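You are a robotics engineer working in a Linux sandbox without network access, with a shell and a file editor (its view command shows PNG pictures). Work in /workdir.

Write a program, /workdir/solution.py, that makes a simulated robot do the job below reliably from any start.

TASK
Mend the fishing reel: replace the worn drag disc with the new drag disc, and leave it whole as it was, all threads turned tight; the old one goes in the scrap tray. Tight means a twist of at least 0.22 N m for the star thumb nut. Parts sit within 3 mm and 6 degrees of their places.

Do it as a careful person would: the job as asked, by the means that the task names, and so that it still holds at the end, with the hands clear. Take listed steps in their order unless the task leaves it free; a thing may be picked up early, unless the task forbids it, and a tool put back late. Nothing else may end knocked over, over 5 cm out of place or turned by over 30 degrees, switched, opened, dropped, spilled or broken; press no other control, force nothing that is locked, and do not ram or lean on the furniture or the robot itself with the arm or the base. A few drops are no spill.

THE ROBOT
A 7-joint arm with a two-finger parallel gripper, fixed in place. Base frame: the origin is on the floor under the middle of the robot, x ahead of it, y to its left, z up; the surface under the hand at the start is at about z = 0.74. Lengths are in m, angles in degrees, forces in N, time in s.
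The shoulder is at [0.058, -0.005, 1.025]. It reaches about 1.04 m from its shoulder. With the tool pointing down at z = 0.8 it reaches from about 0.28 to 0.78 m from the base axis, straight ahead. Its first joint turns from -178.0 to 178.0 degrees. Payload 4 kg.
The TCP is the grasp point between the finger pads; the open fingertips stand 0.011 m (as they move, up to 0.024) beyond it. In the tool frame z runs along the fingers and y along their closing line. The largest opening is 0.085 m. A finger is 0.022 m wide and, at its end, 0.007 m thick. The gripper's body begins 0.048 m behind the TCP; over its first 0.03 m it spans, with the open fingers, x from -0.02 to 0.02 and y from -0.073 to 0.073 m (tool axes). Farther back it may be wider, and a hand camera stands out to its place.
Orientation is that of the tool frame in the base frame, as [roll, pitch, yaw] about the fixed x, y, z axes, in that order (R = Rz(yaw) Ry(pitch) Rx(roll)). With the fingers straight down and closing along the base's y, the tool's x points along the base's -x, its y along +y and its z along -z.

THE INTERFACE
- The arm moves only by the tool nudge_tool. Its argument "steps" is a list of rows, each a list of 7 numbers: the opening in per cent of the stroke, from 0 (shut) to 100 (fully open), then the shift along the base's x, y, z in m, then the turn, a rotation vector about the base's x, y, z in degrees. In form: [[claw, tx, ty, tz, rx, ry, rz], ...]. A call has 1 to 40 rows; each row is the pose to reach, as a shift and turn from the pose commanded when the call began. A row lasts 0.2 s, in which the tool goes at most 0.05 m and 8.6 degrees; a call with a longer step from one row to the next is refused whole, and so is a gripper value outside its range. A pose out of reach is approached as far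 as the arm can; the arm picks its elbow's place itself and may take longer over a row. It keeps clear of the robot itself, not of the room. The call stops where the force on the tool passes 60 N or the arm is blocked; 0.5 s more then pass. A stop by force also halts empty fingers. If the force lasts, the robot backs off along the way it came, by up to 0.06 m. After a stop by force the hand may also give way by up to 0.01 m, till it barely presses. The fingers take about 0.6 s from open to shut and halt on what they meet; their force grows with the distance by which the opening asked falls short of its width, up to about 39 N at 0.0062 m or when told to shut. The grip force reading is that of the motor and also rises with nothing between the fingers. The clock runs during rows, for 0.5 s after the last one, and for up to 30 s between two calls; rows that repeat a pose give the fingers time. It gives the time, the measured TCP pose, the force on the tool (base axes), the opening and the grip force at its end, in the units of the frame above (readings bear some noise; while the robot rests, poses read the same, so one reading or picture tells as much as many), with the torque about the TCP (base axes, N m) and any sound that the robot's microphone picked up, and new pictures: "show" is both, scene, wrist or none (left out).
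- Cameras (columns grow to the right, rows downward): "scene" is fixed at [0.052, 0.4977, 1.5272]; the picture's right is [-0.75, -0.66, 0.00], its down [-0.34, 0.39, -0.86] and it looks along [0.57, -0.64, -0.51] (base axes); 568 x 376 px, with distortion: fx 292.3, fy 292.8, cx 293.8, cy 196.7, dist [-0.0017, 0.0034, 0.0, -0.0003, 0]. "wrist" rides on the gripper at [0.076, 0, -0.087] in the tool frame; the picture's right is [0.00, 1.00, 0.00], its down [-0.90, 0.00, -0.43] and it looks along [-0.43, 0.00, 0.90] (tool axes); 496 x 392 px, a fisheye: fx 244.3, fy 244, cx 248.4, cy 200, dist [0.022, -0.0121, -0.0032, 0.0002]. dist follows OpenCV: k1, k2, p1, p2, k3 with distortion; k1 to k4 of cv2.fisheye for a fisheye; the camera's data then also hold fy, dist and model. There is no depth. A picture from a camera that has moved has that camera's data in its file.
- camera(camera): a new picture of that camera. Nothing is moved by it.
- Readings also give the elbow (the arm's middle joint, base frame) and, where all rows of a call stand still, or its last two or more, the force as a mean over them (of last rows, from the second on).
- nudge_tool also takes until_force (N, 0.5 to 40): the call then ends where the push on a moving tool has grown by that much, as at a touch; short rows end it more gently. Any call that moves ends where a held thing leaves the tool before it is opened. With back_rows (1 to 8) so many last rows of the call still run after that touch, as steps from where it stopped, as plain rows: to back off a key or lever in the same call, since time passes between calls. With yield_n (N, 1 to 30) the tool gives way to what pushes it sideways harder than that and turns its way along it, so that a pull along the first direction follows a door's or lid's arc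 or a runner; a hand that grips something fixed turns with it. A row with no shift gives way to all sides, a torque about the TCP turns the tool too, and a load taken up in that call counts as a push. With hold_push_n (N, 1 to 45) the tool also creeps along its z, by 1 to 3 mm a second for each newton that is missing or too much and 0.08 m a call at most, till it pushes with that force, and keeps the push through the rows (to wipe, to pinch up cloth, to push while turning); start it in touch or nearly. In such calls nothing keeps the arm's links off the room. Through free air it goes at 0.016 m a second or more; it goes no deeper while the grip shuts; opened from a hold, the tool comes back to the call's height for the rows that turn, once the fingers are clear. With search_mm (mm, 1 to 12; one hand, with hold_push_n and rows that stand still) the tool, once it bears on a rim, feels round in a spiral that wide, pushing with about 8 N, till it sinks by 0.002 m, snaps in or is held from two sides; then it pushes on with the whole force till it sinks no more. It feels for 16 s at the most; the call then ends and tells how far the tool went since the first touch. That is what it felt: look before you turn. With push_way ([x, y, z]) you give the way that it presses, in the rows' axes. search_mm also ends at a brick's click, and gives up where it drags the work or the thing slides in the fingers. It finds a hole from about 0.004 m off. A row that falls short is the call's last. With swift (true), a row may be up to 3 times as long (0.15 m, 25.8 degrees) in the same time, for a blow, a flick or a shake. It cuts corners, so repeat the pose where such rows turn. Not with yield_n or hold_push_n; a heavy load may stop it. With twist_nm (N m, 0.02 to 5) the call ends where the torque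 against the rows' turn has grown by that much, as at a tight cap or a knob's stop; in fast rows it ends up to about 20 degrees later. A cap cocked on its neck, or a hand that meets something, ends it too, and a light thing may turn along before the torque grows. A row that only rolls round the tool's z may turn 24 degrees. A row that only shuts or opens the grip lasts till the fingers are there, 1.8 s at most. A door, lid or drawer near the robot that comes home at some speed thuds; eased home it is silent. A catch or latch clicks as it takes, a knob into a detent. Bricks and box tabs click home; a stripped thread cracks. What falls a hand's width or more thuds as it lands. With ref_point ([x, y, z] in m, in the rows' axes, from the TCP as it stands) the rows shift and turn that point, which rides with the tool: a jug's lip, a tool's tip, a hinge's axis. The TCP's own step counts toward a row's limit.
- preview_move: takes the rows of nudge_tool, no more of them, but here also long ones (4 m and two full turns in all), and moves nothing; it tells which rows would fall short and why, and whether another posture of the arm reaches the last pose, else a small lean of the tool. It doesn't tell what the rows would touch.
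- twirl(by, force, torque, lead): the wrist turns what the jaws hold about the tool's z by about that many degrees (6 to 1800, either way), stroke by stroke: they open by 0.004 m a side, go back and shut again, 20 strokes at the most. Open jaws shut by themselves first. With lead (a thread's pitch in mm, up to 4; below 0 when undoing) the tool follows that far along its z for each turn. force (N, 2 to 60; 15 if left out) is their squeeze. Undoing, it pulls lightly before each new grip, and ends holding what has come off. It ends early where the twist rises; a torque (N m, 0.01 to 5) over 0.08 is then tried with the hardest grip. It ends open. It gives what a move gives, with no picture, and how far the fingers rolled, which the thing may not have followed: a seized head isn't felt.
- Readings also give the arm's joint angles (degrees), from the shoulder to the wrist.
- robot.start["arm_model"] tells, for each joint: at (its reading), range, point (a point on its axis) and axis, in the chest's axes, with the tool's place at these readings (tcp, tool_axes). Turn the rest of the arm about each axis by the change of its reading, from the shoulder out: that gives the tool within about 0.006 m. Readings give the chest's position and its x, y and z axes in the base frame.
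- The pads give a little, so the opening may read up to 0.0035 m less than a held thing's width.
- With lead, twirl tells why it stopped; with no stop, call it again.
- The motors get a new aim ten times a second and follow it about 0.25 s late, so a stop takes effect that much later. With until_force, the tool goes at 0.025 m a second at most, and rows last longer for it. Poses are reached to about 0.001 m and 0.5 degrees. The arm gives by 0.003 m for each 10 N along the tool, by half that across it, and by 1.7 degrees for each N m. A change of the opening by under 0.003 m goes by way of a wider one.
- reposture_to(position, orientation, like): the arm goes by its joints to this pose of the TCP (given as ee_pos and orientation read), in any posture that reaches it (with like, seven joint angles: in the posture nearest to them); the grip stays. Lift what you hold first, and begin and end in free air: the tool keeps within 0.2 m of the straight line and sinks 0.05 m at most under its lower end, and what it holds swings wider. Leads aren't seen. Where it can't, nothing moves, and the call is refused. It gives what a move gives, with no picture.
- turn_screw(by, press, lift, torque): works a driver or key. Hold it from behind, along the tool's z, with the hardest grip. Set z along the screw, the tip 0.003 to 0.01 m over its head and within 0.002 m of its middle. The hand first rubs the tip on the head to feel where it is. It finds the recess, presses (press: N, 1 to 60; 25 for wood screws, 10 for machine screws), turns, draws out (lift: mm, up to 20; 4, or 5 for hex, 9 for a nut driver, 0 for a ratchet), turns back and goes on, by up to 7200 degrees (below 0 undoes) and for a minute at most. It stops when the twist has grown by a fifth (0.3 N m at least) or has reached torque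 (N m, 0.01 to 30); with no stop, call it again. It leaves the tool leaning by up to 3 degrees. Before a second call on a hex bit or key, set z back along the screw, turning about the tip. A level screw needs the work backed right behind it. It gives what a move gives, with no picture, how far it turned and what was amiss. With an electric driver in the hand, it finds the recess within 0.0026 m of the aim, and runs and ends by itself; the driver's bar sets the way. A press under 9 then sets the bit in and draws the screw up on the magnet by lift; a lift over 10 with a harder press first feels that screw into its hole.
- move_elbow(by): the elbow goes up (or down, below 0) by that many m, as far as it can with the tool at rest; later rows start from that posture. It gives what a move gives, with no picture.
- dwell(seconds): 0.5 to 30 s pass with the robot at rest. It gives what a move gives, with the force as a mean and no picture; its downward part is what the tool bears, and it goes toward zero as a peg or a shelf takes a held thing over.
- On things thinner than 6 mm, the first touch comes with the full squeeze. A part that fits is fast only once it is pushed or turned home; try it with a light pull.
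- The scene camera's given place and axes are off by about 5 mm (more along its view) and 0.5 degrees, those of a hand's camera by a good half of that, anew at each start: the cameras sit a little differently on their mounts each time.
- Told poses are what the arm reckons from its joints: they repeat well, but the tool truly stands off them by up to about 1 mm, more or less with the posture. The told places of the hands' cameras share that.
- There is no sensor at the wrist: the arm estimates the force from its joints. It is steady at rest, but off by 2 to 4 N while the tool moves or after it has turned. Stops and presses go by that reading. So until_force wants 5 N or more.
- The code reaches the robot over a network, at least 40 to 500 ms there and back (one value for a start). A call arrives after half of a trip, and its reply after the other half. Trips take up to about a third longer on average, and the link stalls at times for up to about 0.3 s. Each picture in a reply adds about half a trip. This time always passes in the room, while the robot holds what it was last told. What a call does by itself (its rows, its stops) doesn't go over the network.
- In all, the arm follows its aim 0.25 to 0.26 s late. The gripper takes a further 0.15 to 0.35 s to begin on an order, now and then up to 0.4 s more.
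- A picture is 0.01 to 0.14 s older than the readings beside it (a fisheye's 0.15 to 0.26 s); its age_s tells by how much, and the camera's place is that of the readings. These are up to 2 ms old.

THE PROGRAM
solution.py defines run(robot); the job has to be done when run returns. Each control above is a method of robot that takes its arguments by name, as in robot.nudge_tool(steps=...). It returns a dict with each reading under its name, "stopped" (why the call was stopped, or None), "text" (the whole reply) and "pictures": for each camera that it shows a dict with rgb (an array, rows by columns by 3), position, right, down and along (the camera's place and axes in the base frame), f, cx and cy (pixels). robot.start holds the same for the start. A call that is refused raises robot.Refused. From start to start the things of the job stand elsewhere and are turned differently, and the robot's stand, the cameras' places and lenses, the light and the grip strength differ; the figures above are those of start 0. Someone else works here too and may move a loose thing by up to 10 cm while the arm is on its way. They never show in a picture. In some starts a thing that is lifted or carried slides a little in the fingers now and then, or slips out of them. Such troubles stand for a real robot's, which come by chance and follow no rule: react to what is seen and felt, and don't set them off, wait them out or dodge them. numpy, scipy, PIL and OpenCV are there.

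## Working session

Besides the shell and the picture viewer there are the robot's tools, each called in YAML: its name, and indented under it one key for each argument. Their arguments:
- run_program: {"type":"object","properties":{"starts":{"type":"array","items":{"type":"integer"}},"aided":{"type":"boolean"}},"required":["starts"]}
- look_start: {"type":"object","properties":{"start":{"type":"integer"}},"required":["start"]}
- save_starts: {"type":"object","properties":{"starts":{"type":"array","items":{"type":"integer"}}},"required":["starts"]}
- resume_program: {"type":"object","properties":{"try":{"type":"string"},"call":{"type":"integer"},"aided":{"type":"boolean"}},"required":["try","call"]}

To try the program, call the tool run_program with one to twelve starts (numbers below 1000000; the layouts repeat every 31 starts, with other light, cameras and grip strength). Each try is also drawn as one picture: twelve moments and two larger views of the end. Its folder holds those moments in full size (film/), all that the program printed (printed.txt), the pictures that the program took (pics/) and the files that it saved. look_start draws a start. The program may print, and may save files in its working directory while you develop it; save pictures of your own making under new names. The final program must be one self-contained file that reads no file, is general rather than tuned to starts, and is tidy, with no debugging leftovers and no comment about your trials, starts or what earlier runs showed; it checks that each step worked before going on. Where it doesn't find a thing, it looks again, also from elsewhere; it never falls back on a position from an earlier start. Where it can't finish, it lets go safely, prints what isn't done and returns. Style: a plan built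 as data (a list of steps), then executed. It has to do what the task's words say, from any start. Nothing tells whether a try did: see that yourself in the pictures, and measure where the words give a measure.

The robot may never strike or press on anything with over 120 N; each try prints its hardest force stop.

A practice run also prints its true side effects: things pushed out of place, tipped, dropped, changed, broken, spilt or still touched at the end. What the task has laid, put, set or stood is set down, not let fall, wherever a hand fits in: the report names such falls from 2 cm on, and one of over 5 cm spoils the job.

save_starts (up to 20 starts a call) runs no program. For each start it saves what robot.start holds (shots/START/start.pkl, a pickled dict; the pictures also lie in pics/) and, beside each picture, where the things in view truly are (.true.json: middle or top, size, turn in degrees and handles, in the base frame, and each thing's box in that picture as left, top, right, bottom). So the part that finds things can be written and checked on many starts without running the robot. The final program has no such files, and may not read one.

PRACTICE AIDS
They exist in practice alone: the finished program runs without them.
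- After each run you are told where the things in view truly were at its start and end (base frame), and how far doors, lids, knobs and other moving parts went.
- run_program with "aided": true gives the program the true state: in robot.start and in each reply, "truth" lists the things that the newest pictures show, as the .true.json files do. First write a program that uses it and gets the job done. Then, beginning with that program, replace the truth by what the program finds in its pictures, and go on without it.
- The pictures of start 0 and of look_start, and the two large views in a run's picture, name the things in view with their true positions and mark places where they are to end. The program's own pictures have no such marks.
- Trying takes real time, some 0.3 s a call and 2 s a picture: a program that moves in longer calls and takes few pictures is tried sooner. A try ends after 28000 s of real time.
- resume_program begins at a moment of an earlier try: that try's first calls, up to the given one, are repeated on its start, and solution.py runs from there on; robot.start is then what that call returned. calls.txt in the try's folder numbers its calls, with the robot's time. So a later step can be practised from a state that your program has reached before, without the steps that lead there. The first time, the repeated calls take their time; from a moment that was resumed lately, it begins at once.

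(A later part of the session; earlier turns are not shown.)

```bash
cd /workdir && cat src/d_arm.py
```

```text
# ------------------------------------------------------------ arm and hand

# A pose of the hand has its z toward the wrist and its x away from the camera.
OPEN = 0.085
CAMERA_BEHIND = 0.076
WRIST = 0.31 * UP
REACH = (0.29, 0.715)           # of the wrist from the shoulder
LEAN_RANGE = (-40.0, 70.0)      # of a hand at the table: camera down, camera up


def tip_reach(gap):
    """How far the fingertips stand beyond the TCP."""
    return np.interp(gap, (0.02, 0.04, 0.05, 0.06, 0.072, OPEN),
                     (0.0243, 0.0231, 0.0215, 0.0194, 0.016, 0.0114))


@cache
def hand_points(gap):
    """Points all over the fingers, the gripper's body, the camera and the wrist."""
    def span(low, high, step):
        return np.linspace(low, high, int(np.ceil((high - low) / step)) + 1)

    tip, pad = -tip_reach(gap), gap / 2
    boxes = (((-0.011, 0.011), (pad, pad + 0.007), (tip, tip + 0.016), 0.004),
             ((-0.011, 0.011), (pad, pad + 0.015), (tip + 0.02, tip + 0.036), 0.006),
             ((-0.020, 0.020), (pad, pad + 0.032), (tip + 0.04, 0.048), 0.01),
             ((-0.020, 0.020), (0.0, 0.073), (0.048, 0.078), 0.01),
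             ((-0.040, 0.040), (0.0, 0.060), (0.080, 0.140), 0.02),
             ((-0.105, -0.045), (0.0, 0.030), (0.068, 0.130), 0.012),
             ((-0.055, 0.055), (0.0, 0.055), (0.150, 0.360), 0.03))
    half = np.vstack([block(*(span(*ends, step) for ends in box)) for *box, step in boxes])
    return np.vstack([half, half * [1, -1, 1]])


class Arm:
    """Moves the hand to absolute poses, by keeping track of the one last commanded."""

    def __init__(self, robot):
        self.robot = robot
        start = robot.start
        self.gap = min(OPEN, start["finger_gap"])
        self.shoulder = start["chest position"] + np.dot(start["arm_model"]["point"][1],
                                                         start["chest axes"])
        self.reading = self.aim = self.commanded = None
        self.begin_at(start)

    def begin_at(self, reading):
        self.reading = reading
        self.aim = Pose(reading["ee_pos"], self.yaw_by_joint)
        self.aim = self.commanded = self.pose

    @property
    def yaw_by_joint(self):
        """The yaw that the last joint gives an upright hand in the arm's usual posture."""
        return bearing(self.reading["ee_pos"]) + 180 + self.reading["joint angles"][6]

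    @property
    def twisted(self):
        """Whether the hand stands upright, but with the shoulder or the wrist flipped."""
        shoulder = self.reading["joint angles"][0] - bearing(self.aim.place - self.shoulder)
        return self.aim.tilt < 2 and max(abs(shoulder), abs(self.aim.yaw - self.yaw_by_joint)) > 100

    @property
    def pose(self):
        tool = Rotation.from_euler("xyz", self.reading["orientation"], degrees=True).as_matrix()
        return Pose.from_axes(self.reading["ee_pos"], tool * [-1, 1, -1], self.aim.yaw)

    @staticmethod
    def unwound(pose):
        """The same pose, counted so that the last joint is within half a turn of its middle."""
        middle = bearing(pose.place) + 180
        return Pose(pose.place, middle + wrap(pose.yaw - middle), pose.lean)

    def reaches(self, pose):
        stretch = np.linalg.norm(pose.spread(WRIST) - self.shoulder)
        roll = abs(wrap(pose.yaw - bearing(pose.place) - 180))
        return REACH[0] < stretch < REACH[1] and roll < 165 - pose.tilt / 2

    @staticmethod
    def strain(pose):
        """The cost of fingers that point outward, which brings the hand in line with the forearm."""
        return 100 * max(0.0, -pose.axes[:, 2] @ along(bearing(pose.place)))

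    def drawn_in(self, pose):
        """An upright pose, moved toward the robot if it lies too far out."""
        wrist = pose.spread(WRIST) - self.shoulder
        excess = apart(wrist, 0.0) - np.sqrt((REACH[1] - 0.01) ** 2 - wrist[2] ** 2)
        return pose.shifted(-max(excess, 0.0) * along(bearing(wrist)))

    def move(self, goal, gap=None, step=0.03, swing=8.0, rest=0, **stops):
        """Go straight to a pose. Tells whether it got there without a stop."""
        self.gap = self.gap if gap is None else gap
        begin = self.aim
        way = goal.numbers - begin.numbers
        rows = max(np.linalg.norm(way[:3]) / step, (abs(way[3]) + np.linalg.norm(way[4:])) / swing)
        rows = max(1, int(np.ceil(rows - 1e-6)))
        path = [Pose.from_numbers(begin.numbers + way * min(row / rows, 1))
                for row in range(1, rows + rest + 1)]
        per_call = min(40, int(175 / max(abs(way[3]) / rows, 1)))
        for first in range(0, len(path), per_call):
            leg = path[first:first + per_call]
            self.reading = self.robot.nudge_tool(steps=[self.row(pose) for pose in leg], **stops)
            if self.reading["stopped"] or "out of reach" in self.reading["text"]:
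                self.aim = leg[len(leg) // 2]
                self.aim = self.commanded = self.stopping_pose(begin, way)
                return False
            self.aim = self.commanded = leg[-1]
        return True

    def row(self, pose):
        swing = Rotation.from_matrix(pose.axes @ self.commanded.axes.T).as_rotvec(degrees=True)
        return np.r_[100 * self.gap / OPEN, pose.place - self.commanded.place, swing].tolist()

    def stopping_pose(self, begin, way):
        """After a touch the robot holds a pose on its line; else the one that it is in."""
        if "row's line" not in self.reading["text"] or abs(way[3:]).max() > 0.5:
            return self.pose
        line = way[:3] / max(np.linalg.norm(way[:3]), 1e-9)
        return begin.shifted(line * (line @ (self.pose.place - begin.place)))

    def trim(self, share):
        """In free air, let the next move make up for a share of the present error."""
        error = self.pose.numbers - self.commanded.numbers
        self.commanded = Pose.from_numbers(self.commanded.numbers + share * error)


# --------------------------------------------------------------- the table

class TableMap:
    """What stands on the table round the reel, as a grid of heights."""
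    CELL, HALF = 0.002, 0.56

    def __init__(self, reel):
        self.reel = reel
        self.points = lattice(reel.place, TABLE, self.HALF, self.CELL)
        self.bare = np.zeros(self.points.shape[:2], np.uint8)
        self.ground = self.tall = self.heights = self.free = None
        self.widened = {}

    def cells(self, points):
        return (points[..., :2] - self.points[0, 0, :2]) / self.CELL

    def read(self, grid, points):
        cells = np.clip(np.round(self.cells(points)).astype(int), 0, len(grid) - 1)
        return grid[cells[..., 1], cells[..., 0]]

    def kernel(self, radius):
        return round_kernel(radius / self.CELL)

    def learn(self, view):
        self.bare |= view.sample(view.match(TABLE_BLUE), self.points) > 0.2

    def update(self, things):
        """Draw the reel and these things; large areas never seen bare count as tall."""
        self.ground = np.full(self.bare.shape, TABLE, np.float32)
        solids = [self.reel.spread(solid) for group, _ in REEL for solid in group]
        solids += [pose.spread(solid) for thing, pose in things.items() if thing is not TRAY
                   for solid in thing.solids]
        solids.sort(key=lambda solid: solid[:, 2].max())
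        if TRAY in things:
            solids = [things[TRAY].spread(TRAY.corners), things[TRAY].spread(TRAY_INSIDE), *solids]
        for solid in solids:
            fill_hull(self.ground, self.cells(solid), solid[:, 2].max())

        covered = (self.ground > TABLE + 0.001).astype(np.uint8)
        bare = cv2.morphologyEx(self.bare, cv2.MORPH_CLOSE, self.kernel(0.006))
        known = cv2.morphologyEx(bare, cv2.MORPH_OPEN, self.kernel(0.01))
        labels = cv2.connectedComponents(known | cv2.dilate(covered, self.kernel(0.03)))[1]
        known = labels == self.read(labels, self.reel.place)
        _, labels, stats, _ = cv2.connectedComponentsWithStats((~known).astype(np.uint8))
        large = stats[labels, cv2.CC_STAT_AREA] * self.CELL ** 2 > 0.02
        robot_side = (self.points - self.reel.place) @ along(bearing(self.reel.place)) < -0.25
        self.tall = ~known & large & ~robot_side
        self.free = bare & known & (1 - covered)
        self.heights = np.where(self.tall, np.float32(OVERHEAD - 0.06), self.ground)
        self.widened = {}

    def clear(self, points, margin):
        """Whether points are over all things, and over all within a margin beside them."""
        if margin not in self.widened:
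            self.widened[margin] = cv2.dilate(self.heights, self.kernel(margin))
        return bool((points[:, 2] > self.read(self.widened[margin], points)).all())

    def parking_spots(self):
        """Costs and places of bare spots; roomy ones near the reel cost least."""
        room = cv2.distanceTransform(self.free, cv2.DIST_L2, 5)[::8, ::8] * self.CELL
        points = self.points[::8, ::8]
        from_base, from_reel = apart(points, 0.0), apart(points, self.reel.place)
        cost = 200 * from_reel + 50 * from_base + 600 * np.maximum(0.075 - room, 0)
        usable = (room > 0.04) & (abs(from_base - 0.54) < 0.17) & (from_reel < 0.32)
        return list(zip(cost[usable], points[usable]))


@dataclass
class Grasp:
    hand: Pose          # where the hand closes
    width: float        # what the fingers should then read
    opening: float      # their gap before and after
    pitch: float = 0.0  # of the hand against the part's axis
    square: bool = True  # the part is held as it must be to go on the spindle


def possible_grasps(part, pose):
    """Every way to hold a part that lies in this pose, with its cost."""
    for spin in np.arange(0.0, 360.0, 15.0 if part.is_round else 60.0):
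        hand = Pose(pose.spread((part.hold - part.height / 2) * UP), pose.yaw + spin, pose.lean)
        for aside, higher in product((0.0, -0.006, 0.006), (0.0, 0.002)):
            cost = 3000 * abs(aside) + 6000 * higher + 0.008 * hand.tilt ** 2
            yield (cost, Pose(hand.spread([aside, 0, higher]), hand.yaw, hand.lean), part.width,
                   0.0, aside == higher == pose.tilt == 0)
        for pitch in (*range(-160, -19, 10), *range(20, 161, 10)):
            axes = hand.axes @ turn(0.0, 0.0, 90.0) @ turn(0.0, float(pitch), 0.0)
            leaning = Pose.from_axes(pose.spread(part.girth * UP), axes, 0.0)
            if leaning.tilt > LEAN_RANGE[1] + 1:
                continue
            to_set_down = np.clip(pitch, *LEAN_RANGE)
            for aside, depth in product((0.0, -0.004, 0.004, -0.008, 0.008), (0.006, 0.004, 0.002)):
                cost = (35 + 3 * abs(pitch - to_set_down) + 1500 * abs(aside) - 3000 * depth
                        + 0.008 * (leaning.tilt ** 2 + to_set_down ** 2) + 20)
                place = leaning.spread([aside, 0, tip_reach(2 * part.radius) - depth])
                yield cost, Pose(place, leaning.yaw, leaning.lean), 2 * part.radius, pitch, False
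```

```bash
cd /workdir && sed -n 1,330p src/e_mender.py
```

```text
# -------------------------------------------------------------- the skills

MARGINS = ((0.012, 0), (0.006, 6), (0.003, 14), (0.0, 50))     # beside the hand, with costs
SLACKS = ((0.016, 0), (0.008, 10))                             # of the open fingers, with costs
FEELING = ((0, 0), (1.8, 0), (-1.8, 0), (0, 1.5), (0, -1.5), (3.6, 0), (-3.6, 0))   # mm
TOUCH = 5.0         # N
PRESS = 16.0        # N, to snap the cap home
TIGHT = 0.40        # N m, well over the least that counts
WRIST_GIVE = 1.7    # degrees for each N m
BORE_DOUBT = 0.40   # the darkness of an end of the cap that may or may not be its bore


class Mender:
    """The robot's skills, and what it believes about the things."""

    def __init__(self, robot):
        self.robot = robot
        self.arm = Arm(robot)
        self.mount = np.zeros(7)
        self.reel = self.table = None
        self.where = {}             # the last known pose of each thing
        self.lost = set()           # things that must be searched for
        self.held = self.grasp = self.in_hand = None
        self.setbacks = 0           # failed tries at the present step
        self.dice = np.random.default_rng(0)

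    # ---- what is believed

    def seated(self, part, yaw=0.0):
        return Pose(self.reel.place, yaw).at_height(part.seat + part.height / 2)

    def on_spindle(self, part):
        return (part is not self.held and part not in self.lost
                and apart(self.where[part].place, self.reel.place) < 0.005)

    def foot(self, part):
        return part.foot(self.where[part])

    def over_spindle(self, z):
        """The hand on the reel's axis, with its fingers across the line of the knobs."""
        return self.arm.unwound(Pose(self.reel.place, self.reel.yaw + 180)).at_height(z)

    def others(self, but=None):
        """The things that lie or sit in known places."""
        return {thing: pose for thing, pose in self.where.items()
                if thing not in (*self.lost, self.held, but)}

    def redraw(self, without=None):
        self.table.update(self.others(without))

    # ---- moving

    def move(self, goal, **options):
        """Tells whether the hand got there; raises if what it held has slipped out."""
        arrived = self.arm.move(goal, **options)
        slipped = "left the tool" in self.arm.reading["text"]
        if self.held and (slipped or self.arm.reading["finger_gap"] < 0.004):
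            part, self.held = self.held, None
            self.where[part] = self.arm.aim.at_height(TABLE)
            self.lost.add(part)
            raise Mishap(f"the {part.name} slipped out of the fingers")
        return arrived

    def go(self, goal, **options):
        """A move on which nothing should be met."""
        for _ in range(3):
            if not self.move(goal, **options):
                break
            if np.linalg.norm(self.arm.pose.place - goal.place) < 0.004:
                return self.arm.trim(0.3)
            self.arm.trim(1.0)
        raise Mishap(f"the arm did not arrive ({self.arm.reading['stopped'] or 'out of reach'})")

    def feel(self, goal, force=TOUCH):
        """A slow move; tells whether something was touched."""
        return not self.move(goal, step=0.0012, until_force=force)

    def untwist(self):
        """Bring the arm into its usual posture, high over the near side of the table."""
        way = bearing(self.arm.aim.place - self.arm.shoulder)
        home = Pose(self.arm.shoulder + 0.4 * along(way), self.arm.aim.yaw).at_height(1.11)
        self.go(self.arm.drawn_in(self.arm.aim.at_height(OVERHEAD)))
        self.go(home)
        self.arm.begin_at(self.robot.reposture_to(
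            position=home.place.tolist(), orientation=[180, 0, way], like=[way, 13, 0, 80, 0, 87, 0]))

    def travel(self, goal, gap=None, lowest=CARRY):
        """Rise, cross at the lowest height at which the way is clear, and sink to the goal."""
        if self.arm.twisted:
            self.untwist()
        begin, goal = self.arm.aim, self.arm.unwound(goal)
        points = hand_points(max(self.arm.gap, gap or 0.0)) - 0.005 * UP
        lowest = max(lowest, goal.place[2])
        heights = [z for z in (lowest, CARRY, 0.93) if z >= lowest]
        way = [Pose.from_numbers(numbers) for numbers in np.linspace(begin.numbers, goal.numbers, 30)]
        level = next((z for z in heights if all(self.table.clear(pose.at_height(z).spread(points), 0.012)
                                                for pose in way)), OVERHEAD)
        ends = [begin.at_height(level), goal.at_height(level)]
        if level == OVERHEAD:
            ends = [self.arm.drawn_in(pose) for pose in ends]
        if level > begin.place[2] + 0.002:
            self.go(ends[0])
        if level > goal.place[2] + 0.002:
            self.go(ends[1], gap=gap)
        self.go(goal, gap=gap, rest=2)

    def release(self):
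        """Open the fingers and draw them back along their length."""
        self.held = None
        self.arm.move(self.arm.aim, gap=self.grasp.opening)
        self.arm.move(self.arm.aim.shifted(0.02 * self.arm.aim.axes[:, 2]), step=0.01)

    def rise(self):
        if self.arm.aim.place[2] < CARRY - 0.002:
            self.go(self.arm.aim.at_height(CARRY), rest=2)

    # ---- looking

    def look(self):
        picture = self.robot.camera(camera="wrist")["pictures"]["wrist"]
        view = View(picture, self.mount, int(picture["cy"]) + (4 if self.held else 26))
        if self.table:
            self.table.learn(view)
        return view

    def above(self, place, yaw, z):
        """The pose of the hand that puts its camera over a place."""
        pose = Pose(place + CAMERA_BEHIND * along(yaw), yaw).at_height(z)
        return self.arm.unwound(self.arm.drawn_in(pose))

    def sight(self, thing, view):
        """A view with its evidence for a thing, less what the known things explain as well."""
        known = [(self.reel, *group) for group in REEL]
        known += [(pose, other.solids, other.colour) for other, pose in self.others(thing).items()]
        known.sort(key=lambda entry: entry[0].spread(np.vstack(entry[1]))[:, 2].mean()
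                   - 0.01 * (entry[1] is TRAY.solids))
        evidence = view.match(thing.colour)
        explained = np.full_like(evidence, -1)
        for pose, solids, colour in known:
            cover = np.zeros(evidence.shape, np.uint8)
            for solid in solids:
                fill_hull(cover, view.project(pose.spread(solid)), 1)
            match = cv2.dilate(view.match(colour), round_kernel(1))
            explained[cover > 0] = -1
            explained = np.maximum(explained, np.where(cv2.dilate(cover, round_kernel(3)), match, -1))
        evidence[(evidence > 0) & (explained > evidence - 0.1)] = -0.1
        return view, evidence

    def confirm(self, thing, within):
        """Look whether a thing lies near where it should. Returns its pose as seen."""
        believed = self.where[thing]
        outline = Outline(thing, [self.sight(thing, self.look())], believed.place)
        pose = outline.best([Pose(believed.place, believed.yaw + more) for more in (0, -20, 20)]
                            if not thing.is_round else [believed], Outline.SLIDE)
        if outline.overlap(pose) < 0.45 or apart(pose.place, believed.place) > within:
            self.lost.add(thing)
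            raise Mishap(f"the {thing.name} is not where it should be")
        return pose

    def look_from(self, choices):
        """Views from the first of some groups of poses for all of which the hand has room."""
        self.redraw()
        for stations in choices:
            if all(self.arm.reaches(hand) and self.table.clear(hand.spread(hand_points(OPEN)), 0.012)
                   for hand in stations):
                for hand in stations:
                    self.travel(hand, gap=None if self.held else OPEN, lowest=hand.place[2])
                    yield self.look()
                return

    def look_round(self, place):
        """Three views of a place, from as low as is safe and from the side away from the reel."""
        def stations(z, yaw):
            return [self.above(Pose(place, yaw).spread([back, aside, 0]), yaw, z)
                    for back, aside in ((-0.06, 0.08), (0.01, 0.0), (-0.06, -0.08))]

        beside_reel = 0.02 < apart(place, self.reel.place) < 0.14
        best_yaw = bearing(self.reel.place - place) if beside_reel else self.arm.aim.yaw
        return self.look_from(stations(z, best_yaw + more)
                              for z in (0.84, CARRY, 0.95, OVERHEAD) if z > place[2] + 0.08
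                              for more in (0, 30, -30, 60, -60, 90, -90, 135, -135, 180))

    def sight_bore(self, cap):
        """How plainly the cap shows its bore where this pose has it; a hidden end counts as so-so."""
        outward = -cap.axes[:, 2]
        if outward[2] > -0.3:
            yaw = bearing(-outward) if outward[2] < 0.95 else self.arm.aim.yaw
            for view in self.look_from([self.above(cap.place + 0.11 * outward, yaw + more, cap.place[2] + up)]
                                       for up in (0.045, 0.08, 0.115, 0.15) for more in (0, 12, -12, 90, -90)):
                view.hand_row = len(view.rgb)
                outline = Outline(CAP, [self.sight(CAP, view)], cap.place)
                return bore_darkness(view, outline.fit(cap, Outline.SLIDE))
        return BORE_DOUBT

    def likely_places(self, thing, sights, near):
        """Places, on the table or on what stands there, where the views agree on a thing."""
        cell = 0.002
        core = round_kernel(0.7 * thing.radius / cell).astype(np.float32)
        whole = round_kernel(1.7 * thing.radius / cell).astype(np.float32)
        self.redraw()
        support = cv2.dilate(self.table.ground, self.table.kernel(0.016)) * ~self.table.tall
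        scores, levels = [], []
        for z in TABLE + np.arange(0.007, 0.015 if thing is TRAY else 0.125, 0.011):
            points = lattice(near, z, 0.26, cell)
            seen = np.mean([view.sample(np.maximum(evidence, 0), points)
                            for view, evidence in sights], axis=0) ** 2
            score = cv2.filter2D(seen, -1, core / core.sum()) - cv2.filter2D(seen, -1, whole / whole.sum())
            scores.append(score * (z < self.table.read(support, points) + 0.022))
            levels.append(points)
        level = np.argmax(scores, axis=0)
        return [levels[level[cell]][cell] for cell in peaks(np.max(scores, axis=0), 8, 0.06)[:4]]

    def resting_pose(self, outline, rough):
        """How a thing lies: on the spindle, on one of its faces, or propped up at a slant."""
        thing, place, yaw = outline.thing, rough.place, rough.yaw
        if apart(place, self.reel.place) < 0.005:
            upright = outline.fit(Pose(place, yaw), Outline.RISE)
            seated = self.seated(thing, upright.yaw)
            sits_high = upright.place[2] > seated.place[2] + 0.005
            return seated.at_height(upright.place[2]) if sits_high else seated

        yaws = [yaw + more for more in ((0,) if thing.is_round else (0, 20, 40))]
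        leans = [tilt * along(way)[:2] for tilt in thing.rests
                 for way in (range(0, 360, 10) if tilt % 180 else (0,))]
        levels = {TABLE, round(float(self.table.read(self.table.ground, place)), 4)}
        pose = outline.best([thing.resting(Pose(place, *angles), level)
                             for *angles, level in product(yaws, leans, levels)], Outline.SLIDE)
        near = apart(self.table.points, place) < thing.radius + 0.004
        if thing is not TRAY and np.ptp(self.table.ground[near]) > 0.002:
            slant = outline.best([Pose(place, yaw + way / 3, tilt * along(way)[:2]) for tilt, way
                                  in product((30, 90, 150), range(0, 360, 60))], Outline.TUMBLE)
            if 0.93 * outline.score(slant) > outline.score(pose) and abs(slant.tilt - 90) < 83:
                pose = thing.resting(slant, max(TABLE, thing.foot(slant)))
        if thing.is_round and pose.tilt:
            pose = Pose(pose.place, bearing(pose.lean) + 90, pose.lean)
        if thing is CAP:
            return max(pose, pose.turned_over(), key=self.sight_bore)
        upward = pose.turned_over() if pose.tilt > 90 else pose
        if thing is NUT and upward.tilt == 0:
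            return upward.turned_over() if hub_step(outline.views, pose) > 0.0027 else upward
        return pose if 180 in thing.rests else upward

    def search(self, thing):
        """Look for a lost thing where it was last, and then all round the reel."""
        if thing not in self.lost:
            return
        last = self.where[thing]
        lookouts = [self.reel.spread([x, y, 0]) for x, y in
                    ((-0.17, 0), (-0.03, -0.2), (-0.03, 0.2), (0, 0), (-0.15, -0.3), (-0.15, 0.3), (0.1, 0))]
        turns = (0,) if thing.is_round else (0, 45, 90, 135)
        for lookout in (last.place, *lookouts):
            for _ in range(3):
                sights = [self.sight(thing, view) for view in self.look_round(lookout)]
                found = []
                for place in self.likely_places(thing, sights, lookout) if sights else ():
                    outline = Outline(thing, sights, place)
                    rough = outline.best([Pose(place, last.yaw + more) for more in turns], Outline.TUMBLE)
                    found.append((outline.overlap(rough), outline, rough))
                found = [entry for entry in found if entry[0] > 0.4]
                if not found:
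                    break
                overlap, outline, rough = max(found, key=lambda entry: entry[0] - apart(entry[2].place, lookout) / 2)
                if overlap > 0.55 and apart(rough.place, lookout) < 0.015 + thing.radius:
                    self.where[thing] = self.resting_pose(outline, rough)
                    self.lost.remove(thing)
                    return
                lookout = rough.place
        raise Mishap(f"the {thing.name} was not found")

    def sight_spindle(self):
        """Measure the reel's axis anew, in the posture in which the hand works on it."""
        self.travel(self.above(self.reel.place, self.reel.yaw + 180, CARRY))
        dots, own = find_dots(self.look(), self.reel, 0.004)
        if len(dots) >= 3:
            self.reel = self.reel.shifted(np.mean(dots - self.reel.spread(own), axis=0))

    # ---- gripping and setting down

    def dislike(self, hand):
        """A pose's cost to the arm. After setbacks chance has a share, so that others get tried."""
        return self.arm.strain(hand) + 25 * max(self.setbacks - 1, 0) * self.dice.random()

    def choose_grasp(self, part):
        """The cheapest way to hold a part for which the hand has room."""
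        pose = self.where[part]
        self.redraw(without=part)
        if self.on_spindle(part):
            return Grasp(self.over_spindle(self.foot(part) + part.hold), part.width, part.width + 0.016)
        options = []
        for cost, hand, width, pitch, square in possible_grasps(part, pose):
            if self.arm.reaches(hand) and self.arm.reaches(hand.at_height(CARRY)):
                cost += 0.02 * abs(wrap(hand.yaw - pose.yaw)) + self.dislike(hand) * (0.1 if square else 1)
                options += [(cost + tight + narrow, margin, Grasp(hand, width, width + slack, pitch, square))
                            for (margin, tight), (slack, narrow) in product(MARGINS, SLACKS)]
        for _, margin, grasp in sorted(options, key=lambda option: option[0]):
            points = np.vstack([hand_points(grasp.width), hand_points(grasp.opening),
                                hand_points(grasp.opening) + 0.02 * UP])
            if self.table.clear(grasp.hand.spread(points), margin):
                return replace(grasp, hand=self.arm.unwound(grasp.hand))
        self.lost.add(part)
        raise Mishap(f"there is no room to grip the {part.name}")

    def close_on(self, part):
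        """Shut the fingers, and check that they hold something as wide as the part."""
        self.arm.move(self.arm.aim, gap=0.0, rest=1)
        if abs(self.arm.reading["finger_gap"] - self.grasp.width) > 0.004:
            self.release()
            self.lost.add(part)
            raise Mishap(f"the fingers missed the {part.name}")

    def take_over(self, part):
        hand, pose = self.arm.aim, self.where[part]
        self.held = part
        self.in_hand = Pose.from_axes((pose.place - hand.place) @ hand.axes, hand.axes.T @ pose.axes, 0.0)

    def pick_up(self, part):
        """Take a part from the spindle, or from wherever it lies."""
        if self.held is part:
            return
        self.search(part)
        if part is NUT and self.on_spindle(part):
            return self.unscrew()
        grasp = self.choose_grasp(part)
        if grasp.square and not self.on_spindle(part):
            self.travel(self.above(self.where[part].place, grasp.hand.yaw, CARRY), gap=grasp.opening)
            self.where[part] = self.confirm(part, 0.012)
            grasp = self.choose_grasp(part)
            self.travel(grasp.hand.shifted(0.065 * UP), gap=grasp.opening)
            self.confirm(part, 0.004)
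        self.grasp, hand = grasp, grasp.hand
```

```bash
cd /workdir && sed -n 331,700p src/e_mender.py; cat dev/build.sh dev/harness.py dev/x_drop.py
```

```text
        ready = hand.shifted(0.02 * hand.axes[:, 2])
        if apart(self.arm.aim.place, ready.place) > 0.001 or abs(self.arm.aim.yaw - ready.yaw) > 1:
            self.travel(ready.at_height(max(CARRY, ready.place[2])), gap=grasp.opening)
        self.go(ready, gap=grasp.opening, step=0.02, rest=1)
        if not self.move(hand, step=0.003, until_force=8) and self.arm.aim.place[2] > hand.place[2] + 0.003:
            self.release()
            self.lost.add(part)
            raise Mishap(f"the fingers met something on their way to the {part.name}")
        self.close_on(part)
        self.take_over(part)
        if not self.move(self.arm.aim.shifted(0.02 * UP), step=0.003, until_force=18):
            self.release()
            self.lost.add(part)
            raise Mishap(f"the {part.name} does not come away")
        if self.arm.aim.place[2] < CARRY:
            near_axis = apart(hand.place, self.reel.place) < 0.01
            self.go(self.arm.aim.at_height(CARRY), step=0.005 if near_axis else 0.02)

    def choose_placing(self, spots, surface):
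        """The hand's pose at which the held part comes down on a spot, as upright as it can."""
        part, grasp = self.held, self.grasp
        self.redraw()
        shut = np.vstack([hand_points(grasp.width), self.in_hand.spread(part.corners)])
        points = np.vstack([shut, hand_points(grasp.opening)])
        options = []
        for more, (askew, extra) in product(range(-180, 180, 15), ((0, 0), (-20, 60), (20, 60))):
            yaw = self.arm.aim.yaw + more
            hand = Pose((0, 0, 0), yaw, np.clip(grasp.pitch + askew, *LEAN_RANGE) * along(yaw + 90)[:2])
            hand = hand.shifted(-hand.spread(self.in_hand.place))
            hand = hand.shifted((surface + 0.001 - hand.spread(shut)[:, 2].min()) * UP)
            extra += 0.03 * abs(more) + self.dislike(hand.shifted(self.reel.place))
            options += [(cost + extra + tight, margin, hand, spot)
                        for (cost, spot), (margin, tight) in product(spots, MARGINS[:2])]
        for _, margin, hand, spot in sorted(options, key=lambda option: option[0]):
            hand = hand.shifted(spot * [1, 1, 0])
            if (self.arm.reaches(hand) and self.arm.reaches(hand.at_height(CARRY))
                    and self.table.clear(hand.spread(points), margin)):
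                return self.arm.unwound(hand)
        raise Mishap(f"there is no room to set the {part.name} down")

    def set_down(self, hand):
        """Lower the held part till it rests, let go of it, and look how it lies."""
        part = self.held
        self.go(hand.shifted(0.014 * UP), step=0.02)
        if not self.feel(hand.shifted(-0.012 * UP)):
            raise Mishap(f"nothing was felt under the {part.name}")
        as_planned = self.grasp.square and hand.tilt == 0 and abs(self.arm.pose.place[2] - hand.place[2]) < 0.0025
        self.where[part] = Pose(hand.spread(self.in_hand.place) - 0.001 * UP, hand.yaw + self.in_hand.yaw)
        self.release()
        self.rise()
        if as_planned:
            with suppress(Mishap):
                self.where[part] = self.confirm(part, 0.003)
        else:
            self.lost.add(part)
        self.search(part)

    def park(self):
        """Set the held part down on a spot of the table that is seen to be bare."""
        for _ in range(4):
            self.redraw()
            hand = self.choose_placing(self.table.parking_spots(), TABLE)
            spot = hand.spread(self.in_hand.place)
            self.travel(Pose(spot, hand.yaw).at_height(CARRY))
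            view = self.look()
            if np.mean(view.sample(view.match(TABLE_BLUE), lattice(spot, TABLE, 0.03, 0.002)) > 0) > 0.85:
                if hand.tilt:
                    self.travel(hand.at_height(CARRY))
                return self.set_down(hand)
            self.table.bare[apart(self.table.points, spot) < 0.04] = 0
        raise Mishap("no bare spot was found on the table")

    def hold_square(self, part):
        """Pick a part up; if it lay awkwardly, set it upright on the table and take it anew."""
        for _ in range(4):
            self.pick_up(part)
            if self.grasp.square:
                return
            self.park()
        raise Mishap(f"the {part.name} does not stay upright")

    # ---- the nut

    def grip_nut(self, yaw_near):
        """Grip the nut on the spindle across two pairs of its arms."""
        nut = self.where[NUT]
        hand = Pose(self.reel.place, yaw_near + wrap(nut.yaw - yaw_near, 60))
        hand = hand.at_height(self.foot(NUT) + NUT.hold - 0.0005)
        self.grasp = Grasp(hand, NUT.width, 0.060)
        if self.arm.aim.place[2] > hand.place[2] + 0.01 or apart(self.arm.aim.place, hand.place) > 0.004:
            self.travel(hand.at_height(CARRY), gap=self.grasp.opening)
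            self.go(hand, step=0.005, until_force=10)
        else:
            self.go(hand)
        self.close_on(NUT)
        return hand

    def sight_nut(self):
        self.redraw()
        self.travel(self.above(self.reel.place, self.reel.yaw + 180, CARRY), gap=OPEN)
        self.where[NUT] = Pose(self.where[NUT].place, self.confirm(NUT, 0.004).yaw)

    def unscrew(self):
        """Undo the nut half a turn at a time, till a light pull lifts it off."""
        self.sight_nut()
        for _ in range(20):
            hand = self.grip_nut(self.over_spindle(CARRY).yaw - 90)
            hand = Pose(hand.place + PITCH / 2 * UP, hand.yaw + 180)
            if not self.arm.move(hand):
                break
            foot = min(self.foot(NUT) + PITCH / 2, THREAD_START)
            self.where[NUT] = hand.at_height(foot + NUT.height / 2)
            self.arm.move(hand.shifted(0.003 * UP))
            if self.arm.pose.place[2] > hand.place[2] + 0.002:
                self.take_over(NUT)
                if self.move(hand.at_height(CARRY), step=0.003, until_force=12):
                    return
                self.held = None
            self.arm.move(self.arm.aim, gap=self.grasp.opening)
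        self.release()
        raise Mishap("the nut did not come off")

    def tighten_nut(self):
        """Screw the nut down till it holds a twist, and see that it is on its seat."""
        self.put_on(NUT)
        self.sight_nut()
        for _ in range(18):
            hand = self.grip_nut(self.over_spindle(CARRY).yaw + 90)
            goal = Pose(hand.place - (PITCH / 2 + 0.0005) * UP, hand.yaw - 180)
            twists = []
            if not self.arm.move(goal, swing=4.5, twist_nm=0.5):
                for _ in range(3):
                    self.arm.move(Pose(self.arm.aim.place, self.arm.aim.yaw - 3))
                    twists.append(self.arm.reading["ft_torque"][2])
            yaw, gap = self.arm.pose.yaw, self.arm.reading["finger_gap"]
            self.arm.move(self.arm.aim, gap=self.grasp.opening)
            foot = max(self.foot(NUT) - PITCH * (hand.yaw - yaw) / 360, NUT.seat)
            self.where[NUT] = Pose(hand.place, yaw).at_height(foot + NUT.height / 2)
            if twists:
                felt = np.mean(twists) - self.arm.reading["ft_torque"][2]
                sprung = (yaw - self.arm.pose.yaw) / WRIST_GIVE
                print("TWIST", twists, round(felt, 2), round(sprung, 2), gap, foot)
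                if (felt + sprung) / 2 > TIGHT or gap > NUT.width + 0.001:
                    self.release()
                    return self.check_seated(NUT)
        self.unscrew()
        self.park()
        self.lost.add(NUT)
        raise Mishap("the nut did not become tight")

    # ---- the other steps

    def find_reel(self):
        """Find the reel from the scene camera's hint, or else by looking along the table."""
        scene = self.robot.camera(camera="scene")["pictures"]["scene"]
        lookouts = reel_hints(View(scene, np.zeros(7), len(scene["rgb"])))
        lookouts += [0.55 * along(bearing(self.robot.start["ee_pos"]) + more) for more in (0, 35, -35)]

        def look_over(place):
            self.go(self.above(place, bearing(place) + 180, OVERHEAD), gap=OPEN, rest=2)
            return self.look()

        if self.arm.twisted:
            self.untwist()
        if self.arm.aim.place[2] < OVERHEAD:
            self.go(self.arm.drawn_in(self.arm.aim.at_height(OVERHEAD)))
        for lookout in lookouts:
            view = look_over(lookout)
            for hint in reel_hints(view):
                view = view if apart(hint, view.eye) < 0.06 else look_over(hint)
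                self.reel = recognise_reel(view, hint)
                if self.reel:
                    self.table = TableMap(self.reel)
                    return self.table.learn(view)
        raise Mishap("the reel was not found")

    def measure_reel(self):
        """Look at the reel from three sides, to learn its axis and how the camera sits."""
        views = []
        for more in (-110, 0, 110):
            yaw = self.over_spindle(CARRY).yaw + more
            for ahead, z in ((0.05, 0.96), (0.0, CARRY), (0.05, CARRY)):
                station = Pose(self.reel.place + ahead * along(yaw), yaw).at_height(z)
                self.go(self.arm.drawn_in(station), rest=2)
                views.append(self.look())
        self.mount, self.reel = calibrate(views, self.reel)
        for part in (CAP, NUT, PLATE, WORN_DISC):
            self.where[part] = self.seated(part, self.reel.yaw + 180)
        for thing in (NEW_DISC, TRAY):
            self.where[thing] = Pose(self.reel.spread([-0.17, 0, 0]), self.reel.yaw + 180)
            self.lost.add(thing)

    def set_aside(self, part):
        """Take a part off and leave it on the table, out of the way."""
        self.search(part)
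        if self.held is part or self.foot(part) > TABLE + 0.003 or apart(self.where[part].place, self.reel.place) < 0.1:
            self.pick_up(part)
            self.park()

    def scrap(self, part):
        """Take a part off and lay it in the scrap tray."""
        self.search(TRAY)
        self.pick_up(part)
        self.redraw()
        self.travel(self.above(self.where[TRAY].place, self.arm.aim.yaw, CARRY))
        tray = self.where[TRAY] = self.confirm(TRAY, 0.02)
        spots = [(1000 * apart(offset, 0.0), tray.spread(offset))
                 for offset in block((-0.02, -0.01, 0, 0.01, 0.02), (-0.01, 0, 0.01), (0,))]
        hand = self.choose_placing(spots, TRAY_FLOOR)
        self.travel(hand.at_height(CARRY))
        self.confirm(TRAY, 0.006)
        self.set_down(hand)
        inside = abs((self.where[part].place - tray.place) @ tray.axes)[:2] < TRAY_INSIDE[-1, :2] - 0.014
        if not inside.all() or self.foot(part) > TRAY_FLOOR + 0.004:
            raise Mishap(f"the {part.name} does not lie in the tray")

    def put_on(self, part):
        """Slip a part over the spindle, feeling for its hole if it does not go on at once."""
        self.search(part)
        rest = THREAD_START if part is NUT else part.seat
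        if self.on_spindle(part) and self.foot(part) < rest + 0.004:
            return
        self.hold_square(part)
        self.sight_spindle()
        top = self.over_spindle(TABLE + SPINDLE[:, 2].max() + part.hold + 0.004)
        self.travel(top.at_height(CARRY))
        for x, y in FEELING:
            hand = Pose(top.spread([x / 1000, y / 1000, 0]), top.yaw)
            self.go(hand, step=0.01, rest=1)
            touched = self.feel(hand.at_height(rest + part.hold - 0.009))
            if touched and self.arm.pose.place[2] < rest + part.hold + 0.004:
                if part is CAP:
                    self.feel(self.arm.aim.shifted(-0.012 * UP), PRESS)
                self.where[part] = top.at_height(rest + part.height / 2)
                self.release()
                return None if part is NUT else self.check_seated(part)
            self.go(hand, step=0.005)
        self.park()
        self.lost.add(part)
        raise Mishap(f"the {part.name} did not go on the spindle")

    def check_seated(self, part):
        """Seen at a slant, a part that sits too high would appear off the axis."""
        self.where[part] = self.seated(part, self.where[part].yaw)
        self.rise()
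        self.go(self.over_spindle(max(CARRY, part.seat + 0.085)), gap=OPEN, rest=2)
        self.confirm(part, 0.003)

    def press_cap(self):
        """Press the cap home with shut fingers, and feel that its top is at the right height."""
        self.put_on(CAP)
        home = self.over_spindle(CAP.seat + CAP.height + tip_reach(0.0))
        self.redraw()
        self.travel(home.shifted(0.012 * UP), gap=0.0)
        self.feel(home.shifted(-0.009 * UP), PRESS)
        error = self.arm.pose.place[2] - home.place[2]
        self.go(home.shifted(0.02 * UP), step=0.01)
        if abs(error) > 0.0025:
            self.lost.add(CAP)
            raise Mishap("the cap is not at its height")
        self.check_seated(CAP)

    def stand_clear(self):
        self.rise()
        self.go(self.arm.drawn_in(Pose(self.arm.aim.place, self.arm.aim.yaw).at_height(OVERHEAD)), gap=OPEN)

    def give_up(self):
        """Set down what is held, and take the hand away."""
        if self.held:
            with suppress(Mishap, self.robot.Refused):
                self.park()
        with suppress(Mishap, self.robot.Refused):
            if self.held:
                self.feel(self.arm.aim.at_height(TABLE))
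                self.release()
            self.stand_clear()


# ---------------------------------------------------------------- the plan

TRIES = 8
PLAN = [
    ("find the reel", Mender.find_reel),
    ("measure the reel", Mender.measure_reel),
    ("find the scrap tray", Mender.search, TRAY),
    ("find the new drag disc", Mender.search, NEW_DISC),
    ("pull the spindle cap off and set it aside", Mender.set_aside, CAP),
    ("unscrew the star thumb nut and set it aside", Mender.set_aside, NUT),
    ("lift the pressure plate off and set it aside", Mender.set_aside, PLATE),
    ("lay the worn drag disc in the scrap tray", Mender.scrap, WORN_DISC),
    ("put the new drag disc on", Mender.put_on, NEW_DISC),
    ("put the pressure plate back", Mender.put_on, PLATE),
    ("put the star thumb nut back and turn it tight", Mender.tighten_nut),
    ("put the spindle cap back and press it home", Mender.press_cap),
    ("take the hand away", Mender.stand_clear),
]


def run(robot):
    mender = Mender(robot)
    for index, (name, skill, *things) in enumerate(PLAN):
        for mender.setbacks in range(TRIES):
            try:
                skill(mender, *things)
                break
            except (Mishap, robot.Refused) as trouble:
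                print(f"Trouble in the step '{name}': {trouble}")
        else:
            mender.give_up()
            print("Not done:", "; ".join(step[0] for step in PLAN[index:]))
            return
    print("The reel is mended, and the worn disc lies in the scrap tray.")
#!/bin/bash
# usage: build.sh [final | extra harness files]
cd /workdir; cat src/*.py > dev/m.py
if [ "$1" = final ]; then cp dev/m.py solution.py; else cat dev/m.py dev/harness.py "$@" > solution.py; fi
python3 -c "import solution" && wc -l dev/m.py; rm -rf __pycache__


import pickle, sys, time, traceback
np.set_printoptions(suppress=True,linewidth=170,precision=2)
class Spy:
    def __init__(s, robot):
        s.r=robot; s.start=robot.start; s.Refused=robot.Refused; s.truth={}; s.n=0; s.last=robot.start; s.take(robot.start)
        s.log=open('log.txt','w')
    def take(s,rep):
        for t in rep.get('truth') or []: s.truth[t['name']]=t
    def say(s,*a):
        __builtins__['print'](*a,file=s.log,flush=True) if isinstance(__builtins__,dict) else __builtins__.print(*a,file=s.log,flush=True)
    def __getattr__(s,name):
        def call(**kw):
            f=sys._getframe(1); st=[]
            while f and f.f_code.co_name not in('run','<module>'):
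                if f.f_code.co_name not in('move','go','w','look'): st.append(f.f_code.co_name)
                f=f.f_back
            try: rep=getattr(s.r,name)(**kw)
            except s.Refused as e: s.say('REFUSED',e); raise
            s.n+=1; s.take(rep)
            if name=='camera':
                d=dict(rep['pictures'][kw['camera']]); d.update(truth=rep.get('truth'),known=dict(s.truth),stack=st[::-1],state={k:s.last[k] for k in('ee_pos','orientation','finger_gap')},tag='>'.join(st[::-1]),mount=M[0].mount,reel=M[0].reel and M[0].reel.numbers)
                pickle.dump(d,open(f'v{s.n:04d}.pkl','wb')); s.say(s.n,'PIC','>'.join(st[::-1]))
            elif 'ee_pos' in rep:
                s.last=r=rep
                keys=('clock','ee_pos','orientation','ft_','finger_','joint','elbow','chest','mean force')
                s.say(s.n,'>'.join(st[::-1][-2:]),r['ee_pos'],r['orientation'],'F',r['ft_force'],'T',r['ft_torque'][2],'g',r['finger_gap'],'j',*[round(a) for a in r['joint angles']],[l[:70] for l in r['text'].split('\n') if not l.startswith(keys)] or '')
            return rep
        return call
M=[]; S=[]
def true_centre(th):
    t=S[0].truth.get(th.name)
    return None if t is None else np.array([*t['centre'][:2],np.mean(t['foot_top_z'])])
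def report(tag,th,pose):
    t=S[0].truth.get(th.name)
    S[0].say('  #',tag,th.name,'at',pose.place*1000,'tilt',round(pose.tilt),*(() if t is None else ('err',(pose.place-true_centre(th))*1000,'true tilt',t['tilt'],'dyaw',round(wrap(pose.yaw-t['yaw'],60)))))
def after(cls,name,fn):
    old=getattr(cls,name)
    def w(self,*a,**k):
        pre=set(getattr(self,'lost',()))
        r=old(self,*a,**k); fn(self,r,pre,*a); return r
    setattr(cls,name,w)
    for i,st in enumerate(PLAN):
        if st[1] is old: PLAN[i]=(st[0],w,*st[2:])
after(Mender,'__init__',lambda m,r,p,*a:M.append(m))
after(Outline,'overlap',lambda o,r,p,pose:S[0].say('     overlap',o.thing.name,round(float(r),2),pose.place*1000,round(pose.tilt)))
after(Mender,'confirm',lambda m,r,p,th,w:(report('confirm d=%.1f'%(1000*apart(r.place,m.where[th].place)),th,r)))
after(Mender,'search',lambda m,r,p,th:th in p and report('found',th,m.where[th]))
def axis(m,tag):
    t=S[0].truth.get('reel spool'); S[0].say('  #',tag,m.reel.place*1000,round(m.reel.yaw,1),t and (m.reel.place-t['centre'])[:2]*1000,'mount',m.mount*[1e3,1e3,1e3,1,1,1,100])
after(Mender,'measure_reel',lambda m,*a:axis(m,'measured'))
after(Mender,'find_reel',lambda m,*a:axis(m,'rough'))
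after(Mender,'sight_spindle',lambda m,*a:axis(m,'sighted'))
after(Mender,'choose_grasp',lambda m,g,p,th:S[0].say('  # grasp',th.name,g.hand.numbers*[1e3,1e3,1e3,1,1,1],'pitch',g.pitch,g.square,round(g.opening-g.width,3)))
after(Mender,'close_on',lambda m,r,p,th:S[0].say('  # closed' if th is not NUT else '  closed',th.name,'pulled',(m.arm.pose.place-m.grasp.hand.place)@m.grasp.hand.axes*1000,m.arm.reading['finger_gap']))
_fd=find_dots
def find_dots(v,reel,w):
    d,o=_fd(v,reel,w); S[0].say('     dots',len(d),((d-reel.spread(o)).mean(0)*1000)[:2] if len(d) else ''); return d,o
_print=print
def print(*a):
    _print(*a); S[0].say('  #!!',*a)
_run=run
def run(robot):
    S.append(Spy(robot)); t=time.process_time()
    try: _run(S[0])
    except Exception: print(traceback.format_exc())
    print('cpu',round(time.process_time()-t),'calls',S[0].n,'clock',S[0].last['clock'])
after(Mender,'sight_bore',lambda m,r,p,c:S[0].say('  # bore',round(float(r),2),-c.axes[:,2]))
_best=Outline.best
def _b(o,poses,fr):
    r=_best(o,poses,fr)
    if sys._getframe(1).f_code.co_name=='resting_pose': S[0].say('     best',round(float(o.score(r))),r.place*1000,r.lean)
    return r
Outline.best=_b

_pu=Mender.pick_up; DONE=set(); RNG=[]
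def pick_up(m,part):
    _pu(m,part)
    if not RNG: RNG.append(np.random.default_rng(int(abs(m.robot.start['ee_pos'][0]*1e4+m.mount[0]*1e7))+SEED))
    f=sys._getframe(1); names=[]
    while f: names.append(f.f_code.co_name); f=f.f_back
    key=(part.name,'put_on' in names)
    if key in DONE or RNG[0].random()>PDROP: DONE.add(key); return
    DONE.add(key); r=RNG[0].uniform(0.008,0.085); a=RNG[0].uniform(-80,80)
    m.travel(m.over_spindle(CARRY).shifted(r*along(m.reel.yaw+180+a)))
    print('DROP',part.name,round(r*1000),round(a))
    m.arm.move(m.arm.aim,gap=part.width+.012); m.move(m.arm.aim,gap=0.0,rest=3)
Mender.pick_up=pick_up
SEED=0; PDROP=0.6; TRIES=6
```

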